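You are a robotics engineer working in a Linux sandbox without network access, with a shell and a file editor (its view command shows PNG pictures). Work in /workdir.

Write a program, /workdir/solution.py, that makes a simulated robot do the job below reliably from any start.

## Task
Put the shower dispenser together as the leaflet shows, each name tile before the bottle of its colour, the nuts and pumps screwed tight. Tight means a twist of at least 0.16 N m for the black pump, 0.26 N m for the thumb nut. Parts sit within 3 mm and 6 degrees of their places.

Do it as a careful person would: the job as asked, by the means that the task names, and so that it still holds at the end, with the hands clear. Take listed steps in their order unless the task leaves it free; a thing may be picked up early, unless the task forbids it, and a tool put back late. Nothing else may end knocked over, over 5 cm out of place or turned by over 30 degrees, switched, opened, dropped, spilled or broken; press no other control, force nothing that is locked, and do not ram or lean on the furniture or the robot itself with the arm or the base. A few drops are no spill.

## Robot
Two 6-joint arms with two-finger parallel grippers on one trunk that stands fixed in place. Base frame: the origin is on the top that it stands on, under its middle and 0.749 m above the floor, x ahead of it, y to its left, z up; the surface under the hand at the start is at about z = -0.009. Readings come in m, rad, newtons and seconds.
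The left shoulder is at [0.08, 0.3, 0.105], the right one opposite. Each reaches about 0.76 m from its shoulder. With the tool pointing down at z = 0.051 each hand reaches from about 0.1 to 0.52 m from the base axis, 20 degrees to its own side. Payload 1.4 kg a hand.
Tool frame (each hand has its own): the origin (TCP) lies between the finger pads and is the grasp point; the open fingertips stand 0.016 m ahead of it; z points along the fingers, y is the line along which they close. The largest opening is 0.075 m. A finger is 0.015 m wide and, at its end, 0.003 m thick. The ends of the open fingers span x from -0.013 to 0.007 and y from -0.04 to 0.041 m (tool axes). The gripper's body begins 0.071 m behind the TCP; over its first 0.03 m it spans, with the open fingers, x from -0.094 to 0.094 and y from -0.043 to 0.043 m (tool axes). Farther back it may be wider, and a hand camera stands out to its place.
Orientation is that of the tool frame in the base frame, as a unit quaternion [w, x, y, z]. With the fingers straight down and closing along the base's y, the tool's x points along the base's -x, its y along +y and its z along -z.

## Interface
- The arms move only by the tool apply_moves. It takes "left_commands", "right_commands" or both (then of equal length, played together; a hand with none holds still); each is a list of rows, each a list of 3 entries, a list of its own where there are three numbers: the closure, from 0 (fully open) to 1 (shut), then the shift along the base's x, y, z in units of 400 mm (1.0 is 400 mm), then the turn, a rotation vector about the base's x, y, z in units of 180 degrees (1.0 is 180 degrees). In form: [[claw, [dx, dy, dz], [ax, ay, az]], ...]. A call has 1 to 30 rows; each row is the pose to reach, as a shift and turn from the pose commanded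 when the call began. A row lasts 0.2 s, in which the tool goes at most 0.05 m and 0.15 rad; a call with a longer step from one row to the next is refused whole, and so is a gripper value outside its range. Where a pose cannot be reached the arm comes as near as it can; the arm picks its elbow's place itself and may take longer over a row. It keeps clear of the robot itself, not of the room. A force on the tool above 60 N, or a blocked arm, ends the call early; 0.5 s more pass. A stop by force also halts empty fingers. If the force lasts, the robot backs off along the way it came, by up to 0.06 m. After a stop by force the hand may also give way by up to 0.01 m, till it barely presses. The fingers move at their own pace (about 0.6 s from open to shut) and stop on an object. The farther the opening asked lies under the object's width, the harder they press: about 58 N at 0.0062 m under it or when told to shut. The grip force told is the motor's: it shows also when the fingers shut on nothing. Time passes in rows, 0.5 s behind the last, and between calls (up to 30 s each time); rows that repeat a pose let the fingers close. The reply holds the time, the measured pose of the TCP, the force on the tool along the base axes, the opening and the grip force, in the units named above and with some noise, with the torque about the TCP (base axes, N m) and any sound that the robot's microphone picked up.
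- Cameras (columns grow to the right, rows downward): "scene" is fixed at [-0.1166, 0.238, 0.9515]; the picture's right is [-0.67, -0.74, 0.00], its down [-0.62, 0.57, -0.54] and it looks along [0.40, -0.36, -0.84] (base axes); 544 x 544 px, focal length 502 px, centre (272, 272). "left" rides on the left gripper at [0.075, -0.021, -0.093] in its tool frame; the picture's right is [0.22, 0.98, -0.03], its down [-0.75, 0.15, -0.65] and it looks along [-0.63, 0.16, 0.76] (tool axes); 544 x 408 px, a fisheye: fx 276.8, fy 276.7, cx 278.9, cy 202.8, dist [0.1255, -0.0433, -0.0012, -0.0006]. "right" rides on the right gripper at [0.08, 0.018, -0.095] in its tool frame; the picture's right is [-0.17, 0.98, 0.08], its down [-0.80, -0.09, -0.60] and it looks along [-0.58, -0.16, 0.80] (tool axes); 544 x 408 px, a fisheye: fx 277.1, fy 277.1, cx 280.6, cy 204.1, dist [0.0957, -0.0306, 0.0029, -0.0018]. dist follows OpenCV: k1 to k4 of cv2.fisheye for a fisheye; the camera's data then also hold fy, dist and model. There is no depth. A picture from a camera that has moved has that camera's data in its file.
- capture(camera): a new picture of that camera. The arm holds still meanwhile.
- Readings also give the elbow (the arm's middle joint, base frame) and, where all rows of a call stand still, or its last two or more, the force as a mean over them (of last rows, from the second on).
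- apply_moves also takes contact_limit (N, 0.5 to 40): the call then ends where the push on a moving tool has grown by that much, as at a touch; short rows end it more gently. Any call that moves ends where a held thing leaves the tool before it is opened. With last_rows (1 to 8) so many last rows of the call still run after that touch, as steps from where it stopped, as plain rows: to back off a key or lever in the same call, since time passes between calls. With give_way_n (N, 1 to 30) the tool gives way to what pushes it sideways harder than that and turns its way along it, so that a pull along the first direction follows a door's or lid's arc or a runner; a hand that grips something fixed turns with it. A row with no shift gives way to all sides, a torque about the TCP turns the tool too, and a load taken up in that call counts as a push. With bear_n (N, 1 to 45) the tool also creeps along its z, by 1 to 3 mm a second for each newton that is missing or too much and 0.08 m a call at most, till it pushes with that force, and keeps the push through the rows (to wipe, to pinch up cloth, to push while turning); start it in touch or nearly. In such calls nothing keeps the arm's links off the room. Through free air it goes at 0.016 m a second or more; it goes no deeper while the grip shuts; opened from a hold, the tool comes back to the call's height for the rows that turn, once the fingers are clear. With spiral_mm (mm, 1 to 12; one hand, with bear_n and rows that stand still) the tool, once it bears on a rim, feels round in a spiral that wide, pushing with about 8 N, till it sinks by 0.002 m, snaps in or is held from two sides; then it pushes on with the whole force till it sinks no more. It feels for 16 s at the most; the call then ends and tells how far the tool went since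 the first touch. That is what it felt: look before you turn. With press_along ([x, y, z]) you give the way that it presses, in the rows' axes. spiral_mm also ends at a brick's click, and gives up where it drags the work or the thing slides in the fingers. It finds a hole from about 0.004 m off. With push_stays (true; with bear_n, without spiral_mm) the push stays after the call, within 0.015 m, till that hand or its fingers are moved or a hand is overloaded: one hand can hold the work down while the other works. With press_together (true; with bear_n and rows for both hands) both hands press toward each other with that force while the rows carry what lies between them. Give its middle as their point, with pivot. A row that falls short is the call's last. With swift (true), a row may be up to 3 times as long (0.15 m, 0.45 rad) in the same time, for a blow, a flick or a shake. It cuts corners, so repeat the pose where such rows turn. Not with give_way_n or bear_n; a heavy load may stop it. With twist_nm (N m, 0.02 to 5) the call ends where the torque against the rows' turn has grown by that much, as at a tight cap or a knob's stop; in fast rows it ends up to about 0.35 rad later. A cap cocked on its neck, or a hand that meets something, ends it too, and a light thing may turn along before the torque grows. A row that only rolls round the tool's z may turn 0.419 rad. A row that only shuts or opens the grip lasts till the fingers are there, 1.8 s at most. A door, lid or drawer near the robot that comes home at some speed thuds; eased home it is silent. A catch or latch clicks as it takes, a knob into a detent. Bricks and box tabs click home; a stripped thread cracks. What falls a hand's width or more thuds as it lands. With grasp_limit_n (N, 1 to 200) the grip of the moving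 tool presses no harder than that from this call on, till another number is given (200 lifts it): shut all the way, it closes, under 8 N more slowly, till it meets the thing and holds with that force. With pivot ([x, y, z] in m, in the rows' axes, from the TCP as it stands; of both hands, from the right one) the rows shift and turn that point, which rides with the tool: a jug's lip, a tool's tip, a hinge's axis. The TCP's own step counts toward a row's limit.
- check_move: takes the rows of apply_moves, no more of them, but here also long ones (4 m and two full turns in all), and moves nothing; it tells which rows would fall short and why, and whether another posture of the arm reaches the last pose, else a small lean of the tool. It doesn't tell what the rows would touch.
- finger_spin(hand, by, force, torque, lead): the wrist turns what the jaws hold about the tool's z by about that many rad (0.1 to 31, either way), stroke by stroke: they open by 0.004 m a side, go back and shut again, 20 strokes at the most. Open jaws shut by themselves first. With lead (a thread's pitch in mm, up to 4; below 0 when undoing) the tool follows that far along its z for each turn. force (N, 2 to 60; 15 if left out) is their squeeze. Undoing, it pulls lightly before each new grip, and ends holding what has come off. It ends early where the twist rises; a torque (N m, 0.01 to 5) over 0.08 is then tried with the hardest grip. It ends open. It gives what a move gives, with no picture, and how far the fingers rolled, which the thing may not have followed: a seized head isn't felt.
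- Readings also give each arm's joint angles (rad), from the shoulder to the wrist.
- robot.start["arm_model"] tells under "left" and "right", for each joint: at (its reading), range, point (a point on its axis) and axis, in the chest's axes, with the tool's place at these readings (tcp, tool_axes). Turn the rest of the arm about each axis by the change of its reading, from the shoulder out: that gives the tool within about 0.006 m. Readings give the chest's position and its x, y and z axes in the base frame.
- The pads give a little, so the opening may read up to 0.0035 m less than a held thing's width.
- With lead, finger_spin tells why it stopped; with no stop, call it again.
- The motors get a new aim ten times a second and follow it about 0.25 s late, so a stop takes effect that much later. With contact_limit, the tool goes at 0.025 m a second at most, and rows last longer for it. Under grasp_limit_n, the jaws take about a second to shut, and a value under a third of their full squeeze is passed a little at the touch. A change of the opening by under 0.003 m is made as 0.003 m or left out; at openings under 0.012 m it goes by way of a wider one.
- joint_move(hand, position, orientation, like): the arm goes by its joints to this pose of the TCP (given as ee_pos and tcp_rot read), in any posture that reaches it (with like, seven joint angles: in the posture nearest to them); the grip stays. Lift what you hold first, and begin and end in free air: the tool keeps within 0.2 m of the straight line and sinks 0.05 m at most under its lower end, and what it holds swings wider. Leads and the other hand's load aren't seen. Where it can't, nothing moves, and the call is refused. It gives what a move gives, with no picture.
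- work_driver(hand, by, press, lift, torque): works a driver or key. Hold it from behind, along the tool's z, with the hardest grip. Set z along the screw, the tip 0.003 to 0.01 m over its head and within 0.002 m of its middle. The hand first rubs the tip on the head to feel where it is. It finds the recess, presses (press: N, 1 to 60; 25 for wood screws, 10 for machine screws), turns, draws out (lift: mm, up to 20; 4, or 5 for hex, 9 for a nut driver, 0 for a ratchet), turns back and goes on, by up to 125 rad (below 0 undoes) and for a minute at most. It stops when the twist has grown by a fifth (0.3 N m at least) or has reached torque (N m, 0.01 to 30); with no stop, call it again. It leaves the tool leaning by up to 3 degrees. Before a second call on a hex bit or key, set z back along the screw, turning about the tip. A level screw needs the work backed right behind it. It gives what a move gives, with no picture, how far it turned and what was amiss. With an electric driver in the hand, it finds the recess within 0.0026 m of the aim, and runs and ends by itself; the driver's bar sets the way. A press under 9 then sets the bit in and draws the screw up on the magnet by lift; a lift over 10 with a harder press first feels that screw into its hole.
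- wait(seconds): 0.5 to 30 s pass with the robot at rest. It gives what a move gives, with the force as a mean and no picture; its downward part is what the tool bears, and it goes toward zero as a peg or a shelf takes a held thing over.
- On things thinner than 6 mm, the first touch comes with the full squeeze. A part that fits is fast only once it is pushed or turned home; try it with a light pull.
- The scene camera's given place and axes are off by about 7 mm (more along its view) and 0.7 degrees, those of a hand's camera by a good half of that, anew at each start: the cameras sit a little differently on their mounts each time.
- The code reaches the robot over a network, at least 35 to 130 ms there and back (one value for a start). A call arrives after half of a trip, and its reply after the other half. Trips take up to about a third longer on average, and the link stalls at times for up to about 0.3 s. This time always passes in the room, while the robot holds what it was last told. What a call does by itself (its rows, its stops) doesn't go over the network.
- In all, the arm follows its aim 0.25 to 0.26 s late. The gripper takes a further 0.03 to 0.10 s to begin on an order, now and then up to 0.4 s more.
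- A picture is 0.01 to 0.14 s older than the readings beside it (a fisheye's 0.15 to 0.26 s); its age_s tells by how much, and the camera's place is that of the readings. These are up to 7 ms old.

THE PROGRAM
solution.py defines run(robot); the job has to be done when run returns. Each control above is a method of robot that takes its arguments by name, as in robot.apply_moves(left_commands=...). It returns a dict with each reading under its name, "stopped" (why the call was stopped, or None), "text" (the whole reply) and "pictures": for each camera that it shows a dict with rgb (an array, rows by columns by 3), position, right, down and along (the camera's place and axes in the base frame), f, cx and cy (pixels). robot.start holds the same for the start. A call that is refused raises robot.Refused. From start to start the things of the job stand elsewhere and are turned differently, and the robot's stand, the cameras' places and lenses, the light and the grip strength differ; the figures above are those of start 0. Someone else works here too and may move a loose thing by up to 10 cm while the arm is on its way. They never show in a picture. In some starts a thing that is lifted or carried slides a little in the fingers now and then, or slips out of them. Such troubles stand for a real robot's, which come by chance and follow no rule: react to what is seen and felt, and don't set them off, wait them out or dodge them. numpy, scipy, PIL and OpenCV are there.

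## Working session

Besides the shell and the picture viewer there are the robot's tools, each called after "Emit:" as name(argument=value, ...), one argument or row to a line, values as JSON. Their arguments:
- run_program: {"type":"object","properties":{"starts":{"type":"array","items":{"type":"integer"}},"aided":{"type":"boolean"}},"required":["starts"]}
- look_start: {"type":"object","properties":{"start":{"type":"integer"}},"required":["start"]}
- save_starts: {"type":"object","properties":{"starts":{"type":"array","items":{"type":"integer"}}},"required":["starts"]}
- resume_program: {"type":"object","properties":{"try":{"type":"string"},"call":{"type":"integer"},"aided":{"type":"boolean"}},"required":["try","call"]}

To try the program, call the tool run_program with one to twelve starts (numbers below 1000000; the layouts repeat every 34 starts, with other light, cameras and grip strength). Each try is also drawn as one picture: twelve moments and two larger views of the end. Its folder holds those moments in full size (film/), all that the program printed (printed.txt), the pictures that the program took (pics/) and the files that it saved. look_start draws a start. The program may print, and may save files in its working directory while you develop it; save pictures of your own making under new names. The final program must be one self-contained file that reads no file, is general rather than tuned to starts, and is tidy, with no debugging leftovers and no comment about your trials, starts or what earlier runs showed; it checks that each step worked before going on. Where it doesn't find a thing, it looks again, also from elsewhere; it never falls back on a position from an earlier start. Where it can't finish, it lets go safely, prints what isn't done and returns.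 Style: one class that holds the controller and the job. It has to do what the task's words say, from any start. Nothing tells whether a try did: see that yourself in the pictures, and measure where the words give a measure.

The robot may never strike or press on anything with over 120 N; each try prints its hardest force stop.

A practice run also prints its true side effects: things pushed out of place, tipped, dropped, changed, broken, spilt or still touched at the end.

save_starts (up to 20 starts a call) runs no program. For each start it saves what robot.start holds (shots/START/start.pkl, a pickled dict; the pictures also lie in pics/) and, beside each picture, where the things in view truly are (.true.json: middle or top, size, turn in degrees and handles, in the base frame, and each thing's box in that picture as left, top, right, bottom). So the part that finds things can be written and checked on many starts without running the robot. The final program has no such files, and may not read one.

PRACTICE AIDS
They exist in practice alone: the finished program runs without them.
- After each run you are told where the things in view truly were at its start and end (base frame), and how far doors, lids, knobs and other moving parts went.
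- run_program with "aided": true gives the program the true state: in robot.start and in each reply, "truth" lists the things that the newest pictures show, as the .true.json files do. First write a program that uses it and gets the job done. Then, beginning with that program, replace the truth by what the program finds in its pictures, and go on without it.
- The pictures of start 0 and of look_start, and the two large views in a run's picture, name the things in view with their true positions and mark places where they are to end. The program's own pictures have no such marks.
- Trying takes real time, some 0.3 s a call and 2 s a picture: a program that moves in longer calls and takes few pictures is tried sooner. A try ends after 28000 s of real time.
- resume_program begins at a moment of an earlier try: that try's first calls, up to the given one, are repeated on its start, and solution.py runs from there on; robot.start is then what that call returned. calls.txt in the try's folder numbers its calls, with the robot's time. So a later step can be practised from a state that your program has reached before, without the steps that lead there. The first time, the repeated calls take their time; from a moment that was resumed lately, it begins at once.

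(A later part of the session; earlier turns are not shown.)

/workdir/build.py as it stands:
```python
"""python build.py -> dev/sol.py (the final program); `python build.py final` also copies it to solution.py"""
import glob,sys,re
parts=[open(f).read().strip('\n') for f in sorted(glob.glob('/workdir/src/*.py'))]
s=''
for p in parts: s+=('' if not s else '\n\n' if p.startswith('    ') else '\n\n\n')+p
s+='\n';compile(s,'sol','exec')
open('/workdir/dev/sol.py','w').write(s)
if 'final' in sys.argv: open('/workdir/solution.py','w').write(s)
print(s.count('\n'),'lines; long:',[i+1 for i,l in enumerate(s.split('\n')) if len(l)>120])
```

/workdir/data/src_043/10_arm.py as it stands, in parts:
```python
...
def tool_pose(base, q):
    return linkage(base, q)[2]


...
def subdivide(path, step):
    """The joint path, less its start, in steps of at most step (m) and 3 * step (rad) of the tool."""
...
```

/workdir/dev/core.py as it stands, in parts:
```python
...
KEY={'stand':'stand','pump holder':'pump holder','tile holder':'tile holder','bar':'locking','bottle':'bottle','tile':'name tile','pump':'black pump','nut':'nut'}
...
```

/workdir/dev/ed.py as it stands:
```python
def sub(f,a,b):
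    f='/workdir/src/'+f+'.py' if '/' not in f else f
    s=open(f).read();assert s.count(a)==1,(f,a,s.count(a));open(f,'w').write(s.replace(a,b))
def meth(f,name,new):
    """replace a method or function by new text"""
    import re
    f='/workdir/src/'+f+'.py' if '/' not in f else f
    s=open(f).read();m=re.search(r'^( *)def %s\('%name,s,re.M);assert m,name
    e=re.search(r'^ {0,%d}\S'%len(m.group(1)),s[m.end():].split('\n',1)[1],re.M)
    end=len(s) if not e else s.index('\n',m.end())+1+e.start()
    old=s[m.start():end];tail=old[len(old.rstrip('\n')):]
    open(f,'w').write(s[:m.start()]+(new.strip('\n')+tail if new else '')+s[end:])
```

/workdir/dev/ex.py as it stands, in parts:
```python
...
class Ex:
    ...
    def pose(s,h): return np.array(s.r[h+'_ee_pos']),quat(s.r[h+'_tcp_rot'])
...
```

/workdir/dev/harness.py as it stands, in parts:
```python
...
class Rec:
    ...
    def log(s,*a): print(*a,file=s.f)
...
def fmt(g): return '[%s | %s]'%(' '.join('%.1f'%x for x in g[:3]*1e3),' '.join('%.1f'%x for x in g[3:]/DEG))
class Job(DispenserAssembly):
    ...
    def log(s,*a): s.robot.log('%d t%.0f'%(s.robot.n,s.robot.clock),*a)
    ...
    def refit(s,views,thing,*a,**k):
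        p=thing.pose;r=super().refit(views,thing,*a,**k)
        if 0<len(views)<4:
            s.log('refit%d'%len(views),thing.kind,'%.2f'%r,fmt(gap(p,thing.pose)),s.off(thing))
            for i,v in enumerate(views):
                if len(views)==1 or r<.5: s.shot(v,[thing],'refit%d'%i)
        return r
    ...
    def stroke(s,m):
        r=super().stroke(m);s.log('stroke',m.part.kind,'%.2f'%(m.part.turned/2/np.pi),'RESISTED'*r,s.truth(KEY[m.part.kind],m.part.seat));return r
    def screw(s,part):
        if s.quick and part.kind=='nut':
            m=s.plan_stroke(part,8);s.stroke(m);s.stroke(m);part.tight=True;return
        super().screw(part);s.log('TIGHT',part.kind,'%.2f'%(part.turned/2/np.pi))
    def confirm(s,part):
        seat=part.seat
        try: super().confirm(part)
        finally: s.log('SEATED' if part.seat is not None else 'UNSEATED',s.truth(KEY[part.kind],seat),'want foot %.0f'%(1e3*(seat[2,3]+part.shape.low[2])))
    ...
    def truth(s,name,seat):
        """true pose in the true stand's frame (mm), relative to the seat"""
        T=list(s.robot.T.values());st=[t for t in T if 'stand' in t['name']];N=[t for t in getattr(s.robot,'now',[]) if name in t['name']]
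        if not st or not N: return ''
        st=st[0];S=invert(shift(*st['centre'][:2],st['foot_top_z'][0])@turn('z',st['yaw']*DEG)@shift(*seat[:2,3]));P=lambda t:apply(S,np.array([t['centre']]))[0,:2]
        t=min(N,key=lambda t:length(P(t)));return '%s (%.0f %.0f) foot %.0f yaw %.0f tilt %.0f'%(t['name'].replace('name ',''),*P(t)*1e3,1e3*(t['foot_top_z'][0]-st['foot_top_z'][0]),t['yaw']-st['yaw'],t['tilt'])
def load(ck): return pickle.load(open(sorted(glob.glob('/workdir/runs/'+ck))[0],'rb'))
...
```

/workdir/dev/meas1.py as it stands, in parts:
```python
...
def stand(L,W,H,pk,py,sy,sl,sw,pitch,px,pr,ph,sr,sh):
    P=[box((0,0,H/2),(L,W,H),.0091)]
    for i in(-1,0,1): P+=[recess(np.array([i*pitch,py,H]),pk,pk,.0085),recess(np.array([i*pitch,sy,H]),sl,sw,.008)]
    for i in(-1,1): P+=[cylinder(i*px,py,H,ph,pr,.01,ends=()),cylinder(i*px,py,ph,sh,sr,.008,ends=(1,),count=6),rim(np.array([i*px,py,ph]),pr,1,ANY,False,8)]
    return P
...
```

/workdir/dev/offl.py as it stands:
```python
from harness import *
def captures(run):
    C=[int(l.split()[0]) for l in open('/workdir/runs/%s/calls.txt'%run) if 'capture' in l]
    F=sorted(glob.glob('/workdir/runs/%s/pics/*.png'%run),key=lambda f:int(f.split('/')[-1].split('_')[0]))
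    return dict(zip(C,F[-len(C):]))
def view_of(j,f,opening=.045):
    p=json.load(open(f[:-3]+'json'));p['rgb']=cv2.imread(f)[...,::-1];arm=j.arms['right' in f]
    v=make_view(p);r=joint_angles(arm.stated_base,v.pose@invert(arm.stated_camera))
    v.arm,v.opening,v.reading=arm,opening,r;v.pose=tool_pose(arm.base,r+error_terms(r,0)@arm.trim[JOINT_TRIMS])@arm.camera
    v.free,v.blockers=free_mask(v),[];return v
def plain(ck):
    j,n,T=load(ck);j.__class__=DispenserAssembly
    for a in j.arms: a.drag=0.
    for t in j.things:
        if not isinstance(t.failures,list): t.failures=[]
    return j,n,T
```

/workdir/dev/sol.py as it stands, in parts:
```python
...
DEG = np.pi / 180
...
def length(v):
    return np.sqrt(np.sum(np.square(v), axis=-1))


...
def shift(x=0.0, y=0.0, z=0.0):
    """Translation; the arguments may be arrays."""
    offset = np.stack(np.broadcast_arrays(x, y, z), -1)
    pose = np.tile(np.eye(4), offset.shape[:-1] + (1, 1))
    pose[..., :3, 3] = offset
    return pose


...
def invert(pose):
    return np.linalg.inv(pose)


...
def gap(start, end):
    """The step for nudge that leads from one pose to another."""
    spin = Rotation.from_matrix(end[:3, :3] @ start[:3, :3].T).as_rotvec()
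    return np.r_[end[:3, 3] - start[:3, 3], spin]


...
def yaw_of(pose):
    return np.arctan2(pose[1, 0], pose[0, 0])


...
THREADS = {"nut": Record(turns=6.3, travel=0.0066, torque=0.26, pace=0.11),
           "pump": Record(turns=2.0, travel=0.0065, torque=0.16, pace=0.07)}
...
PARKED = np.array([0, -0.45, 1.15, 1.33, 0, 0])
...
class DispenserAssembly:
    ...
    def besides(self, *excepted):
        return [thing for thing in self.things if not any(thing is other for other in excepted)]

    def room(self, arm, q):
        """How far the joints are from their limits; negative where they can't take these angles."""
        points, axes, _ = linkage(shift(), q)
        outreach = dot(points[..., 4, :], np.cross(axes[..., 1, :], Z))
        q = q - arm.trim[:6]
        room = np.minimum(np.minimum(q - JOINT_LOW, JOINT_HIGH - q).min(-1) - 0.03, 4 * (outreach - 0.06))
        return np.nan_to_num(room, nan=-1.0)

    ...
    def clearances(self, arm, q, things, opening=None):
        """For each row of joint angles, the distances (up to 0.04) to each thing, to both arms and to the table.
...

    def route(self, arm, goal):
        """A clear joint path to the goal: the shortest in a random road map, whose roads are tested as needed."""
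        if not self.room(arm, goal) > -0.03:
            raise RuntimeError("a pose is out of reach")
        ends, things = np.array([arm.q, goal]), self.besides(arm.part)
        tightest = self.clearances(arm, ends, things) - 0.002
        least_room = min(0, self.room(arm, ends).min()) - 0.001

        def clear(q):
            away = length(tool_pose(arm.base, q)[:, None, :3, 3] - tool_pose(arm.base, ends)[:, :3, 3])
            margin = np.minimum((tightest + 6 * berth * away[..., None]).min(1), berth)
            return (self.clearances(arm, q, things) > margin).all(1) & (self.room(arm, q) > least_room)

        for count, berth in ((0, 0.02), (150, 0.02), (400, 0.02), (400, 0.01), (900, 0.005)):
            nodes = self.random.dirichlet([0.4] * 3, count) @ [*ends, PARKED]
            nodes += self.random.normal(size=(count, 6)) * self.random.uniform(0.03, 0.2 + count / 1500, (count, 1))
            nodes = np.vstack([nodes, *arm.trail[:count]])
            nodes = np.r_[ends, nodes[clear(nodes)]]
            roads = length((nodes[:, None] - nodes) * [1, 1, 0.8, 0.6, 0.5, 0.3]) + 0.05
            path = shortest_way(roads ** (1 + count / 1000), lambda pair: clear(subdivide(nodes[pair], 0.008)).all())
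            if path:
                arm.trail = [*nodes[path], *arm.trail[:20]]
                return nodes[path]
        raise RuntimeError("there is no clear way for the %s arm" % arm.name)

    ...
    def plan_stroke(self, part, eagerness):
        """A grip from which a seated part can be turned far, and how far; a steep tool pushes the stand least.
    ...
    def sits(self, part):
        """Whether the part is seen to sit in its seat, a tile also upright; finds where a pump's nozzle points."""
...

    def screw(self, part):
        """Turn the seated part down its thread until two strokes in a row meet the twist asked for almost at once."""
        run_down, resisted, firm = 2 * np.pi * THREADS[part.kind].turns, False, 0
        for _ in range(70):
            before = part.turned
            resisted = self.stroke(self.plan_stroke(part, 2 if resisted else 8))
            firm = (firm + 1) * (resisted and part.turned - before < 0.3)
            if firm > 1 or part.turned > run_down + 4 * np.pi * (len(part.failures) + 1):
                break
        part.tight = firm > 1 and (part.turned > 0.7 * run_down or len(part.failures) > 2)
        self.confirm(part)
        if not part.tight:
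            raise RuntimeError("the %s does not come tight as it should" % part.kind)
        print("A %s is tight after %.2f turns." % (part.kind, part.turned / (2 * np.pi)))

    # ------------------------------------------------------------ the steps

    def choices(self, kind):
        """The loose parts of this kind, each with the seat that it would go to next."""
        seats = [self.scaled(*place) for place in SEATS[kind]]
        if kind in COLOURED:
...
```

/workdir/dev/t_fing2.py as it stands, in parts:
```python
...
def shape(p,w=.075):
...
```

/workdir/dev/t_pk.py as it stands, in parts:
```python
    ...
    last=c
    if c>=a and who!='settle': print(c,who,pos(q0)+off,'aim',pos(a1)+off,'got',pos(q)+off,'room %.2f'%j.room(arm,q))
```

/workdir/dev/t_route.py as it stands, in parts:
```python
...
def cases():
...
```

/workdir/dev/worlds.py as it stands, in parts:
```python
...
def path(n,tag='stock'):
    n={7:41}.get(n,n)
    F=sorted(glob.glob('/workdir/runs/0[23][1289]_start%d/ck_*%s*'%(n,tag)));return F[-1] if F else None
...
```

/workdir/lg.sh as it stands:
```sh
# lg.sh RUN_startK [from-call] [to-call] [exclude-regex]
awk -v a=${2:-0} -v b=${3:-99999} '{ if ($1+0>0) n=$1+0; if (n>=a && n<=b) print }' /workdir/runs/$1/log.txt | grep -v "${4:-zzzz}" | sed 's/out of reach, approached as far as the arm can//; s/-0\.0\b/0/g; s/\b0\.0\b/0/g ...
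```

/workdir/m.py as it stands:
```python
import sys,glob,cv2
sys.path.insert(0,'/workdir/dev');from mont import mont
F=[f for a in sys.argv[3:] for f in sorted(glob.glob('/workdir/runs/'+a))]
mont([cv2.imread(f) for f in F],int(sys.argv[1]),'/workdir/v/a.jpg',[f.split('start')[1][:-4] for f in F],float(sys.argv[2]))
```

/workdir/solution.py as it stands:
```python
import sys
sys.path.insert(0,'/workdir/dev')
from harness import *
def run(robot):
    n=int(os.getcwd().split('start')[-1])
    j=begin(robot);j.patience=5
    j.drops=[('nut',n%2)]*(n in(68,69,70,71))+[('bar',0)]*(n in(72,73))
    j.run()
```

```bash
cd /workdir/dev && cat > t_x.py <<'E'
from t_route import *
def rrt(j,arm,goal,berth=.02,N=400):
    ends, things = np.array([arm.q, goal]), j.besides(arm.part)
    tightest = j.clearances(arm, ends, things) - 0.002
    least_room = min(0, j.room(arm, ends).min()) - 0.001
    def clear(q):
        away = length(tool_pose(arm.base, q)[:, None, :3, 3] - tool_pose(arm.base, ends)[:, :3, 3])
        margin = np.minimum((tightest + 6 * berth * away[..., None]).min(1), berth)
        return (j.clearances(arm, q, things) > margin).all(1) & (j.room(arm, q) > least_room)
    W=np.array([1, 1, 0.8, 0.6, 0.5, 0.3])
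    trees=[[[ends[0]]],[[ends[1]]]]
    for n in range(N):
        aim=j.random.dirichlet([.4]*3)@[*ends,PARKED]+j.random.normal(size=6)*j.random.uniform(.1,.8)
        for tree in trees[::1-2*(n%2)]:
            way=min(tree,key=lambda w:length((w[-1]-aim)*W))
            steps=subdivide([way[-1],aim],.008);free=np.logical_and.accumulate(clear(steps))
            aim=steps[free][-1] if free.all() else steps[int(free.sum()*.7)] if free.sum()>2 else None
            if aim is None: break
            tree.append(way+[aim])
        else:
            if free.all(): return n,len(trees[0][-1])+len(trees[1][-1])
    return None
for run,n,l,j,arm,q in cases():
    out=''
    for k in range(3):
        t=time.time();out+=' %s'%(rrt(j,arm,q),);out+='(%.1fs)'%(time.time()-t)
    print(run,n,out,arm.q.round(1),q.round(1))
E
time python t_x.py; grep -A12 "^def subdivide" ../src/*.py | cut -d- -f2-; grep "JOINT_LOW\b.*=\|JOINT_HIGH.*=" ../src/10_arm.py
```

```text
039_start18 718  None(5.5s) None(5.7s) None(5.6s) [-0.2 -0.7  2.7  0.7  0.5  0.6] [ 1.1  0.1  1.7  1.2  1.  -1.7]
040_start32 1271  (32, 12)(0.5s) (79, 11)(1.1s) (80, 13)(1.1s) [-0.6 -0.3  2.6  0.4 -0.6  0.8] [ 1.1 -0.8  2.5 -0.1  1.   0.1]
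043_start73 431  (292, 14)(3.7s) (78, 12)(1.1s) None(4.9s) [ 0.  -0.5  1.2  1.3  0.   0. ] [-2.4  0.2  2.   1.1 -0.2  0.8]
043_start73 719  (239, 10)(3.1s) None(5.0s) (47, 8)(0.7s) [-0.5  0.2  1.4  1.1  0.2  1.1] [-2.4  0.2  2.   1.2 -0.2  0.8]
043_start73 735  None(4.8s) (116, 14)(1.7s) None(5.2s) [-1.1 -0.1  2.3  1.5  0.6 -1.6] [-2.4  0.2  2.   1.1 -0.3  0.9]
043_start73 751  (229, 21)(2.6s) (123, 12)(1.4s) (276, 17)(3.1s) [-1.5 -0.3  2.2  1.4  0.5  1.9] [-2.4  0.2  2.   1.1 -0.3  0.9]
043_start73 1306  (53, 10)(0.6s) (51, 16)(0.6s) (75, 11)(0.9s) [ 1.6  0.2  1.5  1.4  0.8 -1.2] [ 2.4 -0.   2.1  1.2  0.1 -0.5]
043_start79 1218  (38, 12)(0.6s) (37, 13)(0.6s) (57, 16)(0.8s) [-1.1 -0.3  2.5  0.4 -0.5 -0.8] [ 0.7 -0.3  1.9  1.3  0.8 -1.9]
../src/10_arm.py:def subdivide(path, step):
    """The joint path, less its start, in steps of at most step (m) and 3 * step (rad) of the tool."""
    steps = []
    for start, end in zip(path, path[1:]):
        poses = tool_pose(shift(), np.linspace(start, end, 9))
        change = np.diff(poses, axis=0)
        fastest = max(length(change[:, :3, 3]).max(), length(length(change[:, :3, :3])).max() / 18 ** 0.5)
        steps.extend(np.linspace(start, end, int(8.2 * fastest / step) + 2)[1:])
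    return np.array(steps)
JOINT_LOW = np.array([-2.58, -1.53, 0.3, -1.535, -1.5, -2.055])
JOINT_HIGH = np.array([2.58, 2.05, 3.05, 1.535, 1.5, 2.055])
real	1m1.380s
user	0m59.936s
sys	0m1.355s
```

```bash
cd /workdir/dev && cat > t_x.py <<'E'
from t_route import *
for run,n,l,j,arm,q in cases():
    N=[t.kind for t in j.besides(arm.part)]+['other','self','table']
    print(run,n)
    for post in (PARKED[1:],(-.9,1.5,1.45,0,0),(-1.2,1.9,1.2,0,0),(-.5,1.9,1.45,0,0),(-.9,2.3,1.3,0,0),(-1,2.5,.9,0,0)):
        Q=np.array([np.r_[s,post] for s in np.linspace(arm.q[0],q[0],30)]);c=j.clearances(arm,Q,j.besides(arm.part)).min(0)
        legs=[j.clearances(arm,subdivide([a,b],.008),j.besides(arm.part)).min() for a,b in ((arm.q,Q[0]),(q,Q[-1]))]
        print('   ',post,'room %.2f'%j.room(arm,Q).min(),tool_pose(shift(),np.r_[0,post])[[0,2],3].round(2),[(N[i],round(c[i]*1e3)) for i in np.flatnonzero(c<.02)],np.round(legs,3))
E
python t_x.py | sed 's/np.int64//g'
```

```text
039_start18 718
    [-0.45  1.15  1.33  0.    0.  ] room 0.09 [0.21 0.32] [] [-0.01   0.012]
    (-0.9, 1.5, 1.45, 0, 0) room -0.37 [0.09 0.25] [] [-0.007  0.012]
    (-1.2, 1.9, 1.2, 0, 0) room -0.42 [0.1 0.2] [('robot', 16)] [-0.007  0.012]
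    (-0.5, 1.9, 1.45, 0, 0) room -0.01 [0.15 0.09] [] [-0.007  0.007]
    (-0.9, 2.3, 1.3, 0, 0) room 0.06 [0.11 0.03] [('robot', 8), ('self', -22)] [-0.023 -0.022]
    (-1, 2.5, 0.9, 0, 0) room 0.11 [0.17 0.01] [('robot', 0), ('stand', 9), ('bar', 15), ('bottle', 5), ('nut', -3), ('self', -33)] [-0.033 -0.033]
040_start32 1271
    [-0.45  1.15  1.33  0.    0.  ] room 0.09 [0.21 0.32] [] [-0.019  0.016]
    (-0.9, 1.5, 1.45, 0, 0) room -0.37 [0.09 0.25] [] [-0.015  0.015]
    (-1.2, 1.9, 1.2, 0, 0) room -0.42 [0.1 0.2] [('robot', 13)] [-0.01   0.014]
    (-0.5, 1.9, 1.45, 0, 0) room 0.10 [0.15 0.09] [('self', 14)] [0.    0.003]
    (-0.9, 2.3, 1.3, 0, 0) room 0.06 [0.11 0.03] [('robot', -34), ('self', -22)] [-0.025 -0.034]
    (-1, 2.5, 0.9, 0, 0) room 0.11 [0.17 0.01] [('robot', -2), ('self', -33)] [-0.033 -0.033]
043_start73 431
    [-0.45  1.15  1.33  0.    0.  ] room 0.09 [0.21 0.32] [] [0.04  0.007]
    (-0.9, 1.5, 1.45, 0, 0) room -0.37 [0.09 0.25] [] [0.04  0.025]
    (-1.2, 1.9, 1.2, 0, 0) room -0.42 [0.1 0.2] [('robot', 14)] [0.034 0.015]
    (-0.5, 1.9, 1.45, 0, 0) room 0.03 [0.15 0.09] [] [0.025 0.025]
    (-0.9, 2.3, 1.3, 0, 0) room 0.06 [0.11 0.03] [('self', -22)] [-0.022 -0.022]
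    (-1, 2.5, 0.9, 0, 0) room 0.11 [0.17 0.01] [('robot', -1), ('self', -33)] [-0.033 -0.033]
043_start73 719
    [-0.45  1.15  1.33  0.    0.  ] room 0.09 [0.21 0.32] [] [0.04  0.002]
    (-0.9, 1.5, 1.45, 0, 0) room -0.37 [0.09 0.25] [] [0.04  0.023]
    (-1.2, 1.9, 1.2, 0, 0) room -0.42 [0.1 0.2] [('robot', 14)] [0.025 0.014]
    (-0.5, 1.9, 1.45, 0, 0) room 0.03 [0.15 0.09] [] [0.025 0.023]
    (-0.9, 2.3, 1.3, 0, 0) room 0.06 [0.11 0.03] [('self', -22)] [-0.022 -0.022]
    (-1, 2.5, 0.9, 0, 0) room 0.11 [0.17 0.01] [('robot', -1), ('self', -33)] [-0.033 -0.033]
043_start73 735
    [-0.45  1.15  1.33  0.    0.  ] room 0.09 [0.21 0.32] [] [0.033 0.011]
    (-0.9, 1.5, 1.45, 0, 0) room -0.37 [0.09 0.25] [] [0.033 0.026]
    (-1.2, 1.9, 1.2, 0, 0) room -0.42 [0.1 0.2] [('robot', 14)] [0.015 0.015]
    (-0.5, 1.9, 1.45, 0, 0) room 0.03 [0.15 0.09] [] [0.025 0.025]
    (-0.9, 2.3, 1.3, 0, 0) room 0.06 [0.11 0.03] [('self', -22)] [-0.022 -0.022]
    (-1, 2.5, 0.9, 0, 0) room 0.11 [0.17 0.01] [('robot', -1), ('self', -33)] [-0.033 -0.033]
043_start73 751
    [-0.45  1.15  1.33  0.    0.  ] room 0.09 [0.21 0.32] [] [0.026 0.009]
    (-0.9, 1.5, 1.45, 0, 0) room -0.37 [0.09 0.25] [] [0.04  0.025]
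    (-1.2, 1.9, 1.2, 0, 0) room -0.42 [0.1 0.2] [('robot', 14)] [0.025 0.015]
    (-0.5, 1.9, 1.45, 0, 0) room 0.03 [0.15 0.09] [] [0.02  0.025]
    (-0.9, 2.3, 1.3, 0, 0) room 0.06 [0.11 0.03] [('self', -22)] [-0.025 -0.022]
    (-1, 2.5, 0.9, 0, 0) room 0.11 [0.17 0.01] [('robot', -1), ('self', -33)] [-0.037 -0.033]
043_start73 1306
    [-0.45  1.15  1.33  0.    0.  ] room 0.09 [0.21 0.32] [] [0.04  0.028]
    (-0.9, 1.5, 1.45, 0, 0) room -0.37 [0.09 0.25] [] [0.039 0.026]
    (-1.2, 1.9, 1.2, 0, 0) room -0.42 [0.1 0.2] [('robot', 12), ('walls', 13)] [0.023 0.014]
    (-0.5, 1.9, 1.45, 0, 0) room 0.09 [0.15 0.09] [] [0.025 0.019]
    (-0.9, 2.3, 1.3, 0, 0) room 0.06 [0.11 0.03] [('self', -22)] [-0.022 -0.022]
    (-1, 2.5, 0.9, 0, 0) room 0.11 [0.17 0.01] [('robot', -4), ('pump holder', 5), ('self', -33)] [-0.033 -0.033]
043_start79 1218
    [-0.45  1.15  1.33  0.    0.  ] room 0.09 [0.21 0.32] [] [-0.004  0.009]
    (-0.9, 1.5, 1.45, 0, 0) room -0.37 [0.09 0.25] [] [-0.004  0.012]
    (-1.2, 1.9, 1.2, 0, 0) room -0.42 [0.1 0.2] [('robot', -9), ('robot', 12)] [-0.009  0.012]
    (-0.5, 1.9, 1.45, 0, 0) room 0.07 [0.15 0.09] [] [0.018 0.006]
    (-0.9, 2.3, 1.3, 0, 0) room 0.06 [0.11 0.03] [('robot', 14), ('self', -22)] [-0.024 -0.023]
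    (-1, 2.5, 0.9, 0, 0) room 0.11 [0.17 0.01] [('robot', -4), ('stand', 5), ('bar', -1), ('bottle', -3), ('bottle', 7), ('pump', 6), ('nut', 0), ('self', -33)] [-0.034 -0.034]
```

```bash
cd /workdir/dev && cat > e.py <<'E'
from ed import *
sub('55_paths','''    def route(self, arm, goal):
        """A clear joint path to the goal: the shortest in a random road map, whose roads are tested as needed."""
        if not self.room(arm, goal) > -0.03:
            raise RuntimeError("a pose is out of reach")
        ends, things = np.array([arm.q, goal]), self.besides(arm.part)
''','''    def connect(self, arm, ends):
        """A clear joint path between the ends, if any: the shortest in a random road map that is tested as needed."""
        things = self.besides(arm.part)
''')
sub('55_paths','''                return nodes[path]
        raise RuntimeError''','''                return list(nodes[path[1:]])
        return []

    def route(self, arm, goal):
        """A clear joint path to the goal; if no shorter one is found, the arm folds up to swing round."""
        if not self.room(arm, goal) > -0.03:
            raise RuntimeError("a pose is out of reach")
        for spread in (None, 0.1, 0.3):
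            folded = [np.r_[self.random.normal(q[0], spread), PARKED[1:]] for q in (arm.q, goal) if spread]
            stops = np.array([arm.q, *folded, goal])
            free = (self.clearances(arm, stops, self.besides(arm.part)).min(1) > 0.02) & (self.room(arm, stops) > 0)
            legs = [free[1:-1].all() and self.connect(arm, stops[n:n + 2]) for n in range(len(stops) - 1)]
            if all(legs):
                return np.vstack([arm.q, *legs])
        raise RuntimeError''')
E
python e.py && cd .. && python build.py && cd dev && time python t_route.py
```

```text
2036 lines; long: []
039_start18 718 pump fit  ok12(14.4s) ok8(12.4s) ok14(13.7s) [[('pump holder', 0), ('self', 18)], [('bottle', 11)]] [0.3  0.22]
040_start32 1271 pump fit  ok6(1.6s) ok17(7.5s) ok8(3.0s) [[('pump holder', 2)], [('bottle', 11)]] [0.41 0.42]
043_start73 431 nut take  ok4(6.9s) ok18(6.2s) ok6(6.5s) [[], []] [0.08 0.18]
043_start73 719 nut take  ok5(6.4s) ok6(6.7s) ok4(6.2s) [[], []] [0.38 0.2 ]
043_start73 735 nut take  ok4(8.3s) ok4(7.9s) ok5(7.0s) [[], []] [0.01 0.16]
043_start73 751 nut take  ok5(2.3s) ok7(3.5s) ok4(3.1s) [[], []] [0.11 0.16]
043_start73 1306 pump take  ok4(4.6s) ok8(4.4s) ok4(4.9s) [[], []] [0.16 0.12]
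043_start79 1218 pump fit  ok8(2.8s) ok7(3.3s) ok6(1.8s) [[], [('bottle', 11)]] [0.5  0.19]
real	2m25.790s
user	2m25.427s
sys	0m0.251s
```

```bash
cd /workdir; python m.py 2 1.0 '043_start77/o_0588*' '043_start77/o_0606*'; ./lg.sh 043_start79 1277 1440 "settle\|held\|width\|refit" | cut -c1-120
```

```text
1277 t2625 stand2 0.59 n354 [-0.1 -0.1 1.4 | -0.1 0.1 -0.1] z 0.6
1277 t2625 SEATED black pump (-2 8) foot 46 yaw 201 tilt 0 want foot 46
1277 t2625 take pump right cost 9.5 lean -36 w31 [ 0.348 -0.28   0.131] angle 84
1281 t2635 stand1 0.72 n311 [0.2 0.4 -0.2 | -0.1 -0.2 0] z 0.4
1286 t2648 stroke pump 0.23  black pump (6 4) foot 46 yaw 118 tilt 0
1286 t2648 take pump right cost 16.1 lean -80 w31 [ 0.348 -0.279  0.13 ] angle 60
1290 t2658 stand1 0.61 n196 [-1.2 1.5 -1.3 | 0.1 0.2 0.3] z -0.9
1297 t2672 stroke pump 0.40  black pump (6 -4) foot 45 yaw 59 tilt 0
1297 t2672 take pump right cost 8.4 lean -36 w31 [ 0.347 -0.278  0.128] angle 108
1301 t2684 stand1 0.73 n247 [0.8 -1.3 1.1 | -0.2 -0.2 -0.2] z 0.2
1308 t2699 stroke pump 0.69  black pump (-6 -5) foot 44 yaw -48 tilt 0
1308 t2699 take pump right cost 12.4 lean -70 w31 [ 0.348 -0.279  0.128] angle 96
1312 t2709 stand1 0.63 n206 [-1.6 0.4 0 | 0.3 0.2 -0.2] z 0.2
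1319 t2724 stroke pump 0.96  black pump (-4 6) foot 43 yaw 216 tilt 0
1319 t2724 take pump right cost 8.6 lean -36 w31 [ 0.346 -0.279  0.127] angle 96
1323 t2735 stand1 0.72 n296 [1.5 -0.7 0 | -0.2 -0.2 0.1] z 0.2
1329 t2749 stroke pump 1.22  black pump (6 4) foot 43 yaw 122 tilt 0
1329 t2749 take pump right cost 15.1 lean -80 w31 [ 0.347 -0.279  0.126] angle 60
1333 t2759 stand1 0.62 n195 [-1.2 1.1 0 | 0.1 0.2 -0.1] z 0.1
1339 t2773 stroke pump 1.38  black pump (7 -4) foot 42 yaw 62 tilt 0
1339 t2773 take pump right cost 8.3 lean -36 w31 [ 0.346 -0.278  0.126] angle 108
1343 t2786 stand1 0.71 n250 [0.9 -0.8 0.2 | 0 -0.1 0] z 0.3
1349 t2800 stroke pump 1.68  black pump (-5 -6) foot 41 yaw -45 tilt 0
1349 t2800 take pump right cost 17.6 lean -80 w31 [ 0.347 -0.279  0.125] angle 84
1353 t2811 stand1 0.66 n174 [-0.7 -1.0 0.4 | 0.2 0.1 -0.4] z 0.7
1359 t2824 stroke pump 1.91  black pump (-5 4) foot 41 yaw 232 tilt 0
1359 t2824 take pump right cost 9.2 lean -36 w31 [ 0.346 -0.281  0.124] angle 96
1363 t2836 stand1 0.69 n291 [-0.1 -0.1 -0.5 | -0.3 0 0.1] z 0.2
1370 t2852 stroke pump 2.17  black pump (5 5) foot 40 yaw 137 tilt 0
1370 t2852 take pump right cost 14.3 lean -70 w31 [ 0.346 -0.28   0.124] angle 60
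1373 t2859 stand1 0.70 n199 [0.3 0.5 0.3 | 0 -0.1 -0.1] z 0.5
   MOVED dispenser stand (0.33, -0.207, 0.06) [0.331, -0.201, 0.06] call 1377
1381 t2873 stroke pump 2.24 RESISTED black pump (7 3) foot 40 yaw 113 tilt 0
1381 t2873 take pump right cost 9.8 lean -70 w31 [ 0.346 -0.28   0.124] angle 36
1384 t2876 stand1 0.38 n169 [-1.1 2.4 -3.8 | 0.2 0.1 0] z -3.4
   MOVED dispenser stand (0.331, -0.201, 0.06) [0.332, -0.197, 0.06] call 1388
1392 t2886 stroke pump 2.25 RESISTED black pump (7 3) foot 40 yaw 113 tilt 0
1392 t2886 take pump right cost 9.8 lean -70 w31 [ 0.345 -0.273  0.12 ] angle 36
1395 t2889 stand1 0.57 n191 [1.6 3.8 1.3 | 0 -0.1 -2.5] z -2.2
   MOVED dispenser stand (0.332, -0.197, 0.06) [0.333, -0.192, 0.06] call 1401
1405 t2903 stroke pump 2.26 RESISTED black pump (7 4) foot 40 yaw 114 tilt 0
1410 t2918 stand2 0.50 n508 [1.9 5.0 1.3 | -0.3 0.4 -2.0] z -0.9
1410 t2918 SEATED black pump (7 4) foot 40 yaw 114 tilt 0 want foot 40
1410 t2918 TIGHT pump 2.26
1428 t2956 TAKE tile right cost 3.3 lean -46 w45 [0.302 0.048 0.006] 
```

View /workdir/v/a.jpg

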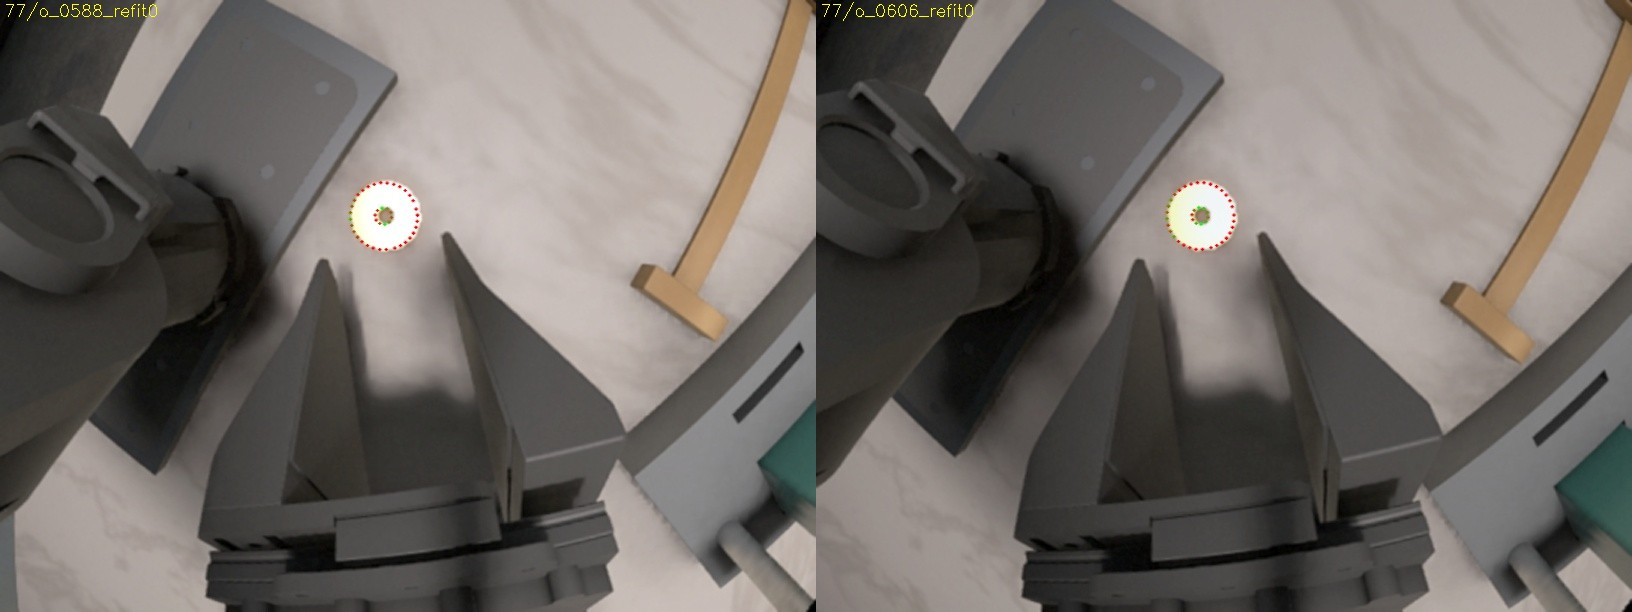

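```bash
cd /workdir/dev && cat > t_drift.py <<'E'
from offl import *
R=[]
for r in sys.argv[1:]:
  for d in sorted(glob.glob('/workdir/runs/%s_start*'%r)):
    run=d.split('/')[-1]
    try: a=load(run+'/ck_*_stock.pkl')[0];b=load(run+'/ck_*_end.pkl')[0]
    except Exception: continue
    g=gap(a.stand.pose,b.stand.pose);R.append((abs(g[5])/DEG,length(g[:2])*1e3,run,a.scale))
R.sort(reverse=True);print(len(R));print('\n'.join('%.0f deg %.0f mm %s %.2f'%r for r in R[:12]))
E
python t_drift.py 038 039 040 042 043; cd ..; grep "RESISTED\|MOVED\|TIGHT" runs/039_start20/log.txt | cut -c1-110
```

```text
58
18 deg 24 mm 038_start33 1.03
18 deg 34 mm 038_start13 1.00
17 deg 29 mm 039_start20 0.99
14 deg 11 mm 038_start2 0.96
12 deg 24 mm 043_start79 0.99
8 deg 12 mm 040_start30 1.00
7 deg 14 mm 039_start41 0.98
6 deg 15 mm 043_start78 1.08
6 deg 4 mm 043_start69 1.01
6 deg 4 mm 038_start8 1.01
5 deg 6 mm 042_start55 0.94
5 deg 13 mm 042_start52 1.02
590 t1319 stroke pump 2.35 RESISTED black pump (6 5) foot 40 yaw 128 tilt 0
   MOVED dispenser stand (0.336, 0.223, 0.057) [0.337, 0.227, 0.057] call 598
602 t1335 stroke pump 2.36 RESISTED black pump (5 6) foot 40 yaw 130 tilt 0
606 t1344 TIGHT pump 2.36
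768 t1709 stroke pump 2.35 RESISTED black pump (6 6) foot 40 yaw 130 tilt 0
   MOVED dispenser stand (0.334, 0.229, 0.057) [0.322, 0.245, 0.057] call 775
779 t1728 stroke pump 2.38 RESISTED black pump (7 5) foot 40 yaw 130 tilt 0
1016 t2235 stroke pump 2.35 RESISTED black pump (-6 -4) foot 40 yaw -54 tilt 0
1030 t2260 stroke pump 2.36 RESISTED black pump (-5 -3) foot 40 yaw -52 tilt 0
1034 t2269 TIGHT pump 2.36
```

```bash
cd /workdir/dev && cat > e.py <<'E'
from ed import *
meth('70_handling','screw','''
    def screw(self, part):
        """Turn the seated part down its thread until two strokes in a row meet the twist asked for almost at once.

        One such stroke has to do if the stand turns along.
        """
        run_down, stand, resisted, firm = 2 * np.pi * THREADS[part.kind].turns, self.stand.pose, False, 0
        for _ in range(70):
            before = part.turned
            resisted = self.stroke(self.plan_stroke(part, 2 if resisted else 8))
            dragged = gap(stand, self.stand.pose)[5] < -4 * DEG
            firm = (firm + 1 + dragged) * (resisted and part.turned - before < 0.3)
            if firm > 1 or part.turned > run_down + 4 * np.pi * (len(part.failures) + 1):
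                break
        part.tight = firm > 1 and (part.turned > 0.7 * run_down or len(part.failures) > 2)
        self.confirm(part)
        if not part.tight:
            raise RuntimeError("the %s does not come tight as it should" % part.kind)
        print("A %s is tight after %.2f turns." % (part.kind, part.turned / (2 * np.pi)))
''')
sub('/workdir/dev/harness.py','''    def confirm(s,part):
''','''    def sits(s,part):
        r=super().sits(part)
        if part.kind=='pump' and r: s.log('NOZZLE %.0f'%(yaw_of(part.seat)/DEG+90),s.truth(KEY[part.kind],part.seat))
        return r
    def fit_at_seat(s,views,part):
        f=super().fit_at_seat(views,part);S=invert(s.stand.pose);T=shift(z=part.shape.high[2]);s.log('ATSEAT',part.kind,len(views),'%.2f'%f.share,fmt(gap(S@part.pose@T,S@f.pose@T)));return f
    def confirm(s,part):
''')
sub('/workdir/dev/harness.py',"s.stroke(m);s.stroke(m);part.tight=True;return","s.stroke(m);s.stroke(m);part.tight=part.inspected=True;return")
sub('/workdir/dev/harness.py',"        if 0<len(views)<4:\n","        if 0<len(views)<4 and sys._getframe(1).f_code.co_name!='adopt':\n")
E
python e.py && cd .. && python build.py && cat data/whole_full.py && cp data/whole_full.py solution.py && rm -rf data/src_044 && cp -r src data/src_044 && df -h /workdir | tail -1 && du -sh runs && grep -n "inspected" src/*.py
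```

```text
2040 lines; long: []
import sys
sys.path.insert(0,'/workdir/dev')
from harness import *
def run(robot):
    j=begin(robot);j.run()
/dev/vda        252G  9.4G   72G  12% /
7.6G	runs
src/25_parts.py:92:                  inspected=False, failures=[], turned=0.0, tight=kind not in THREADS)
src/60_seeing.py:190:            if not part.inspected:
src/60_seeing.py:196:                part.inspected = max(together + 0.03, sum(singly) / 3 - 0.1) > STOCK[kind][1]
src/60_seeing.py:201:                if not part.inspected:
src/70_handling.py:6:        self.move, part.inspected = move, False
src/70_handling.py:250:        part.inspected = seen or (part.tight and part.kind in THREADS)
src/70_handling.py:251:        if not part.inspected:
src/80_job.py:13:        return len(SEATS[kind]) - sum(part.tight and part.inspected for part in self.fitted(kind))
src/80_job.py:25:            if not part.inspected:
src/80_job.py:33:                part.seat, part.inspected = seat @ turn("z", yaw_of(miss)), False
```

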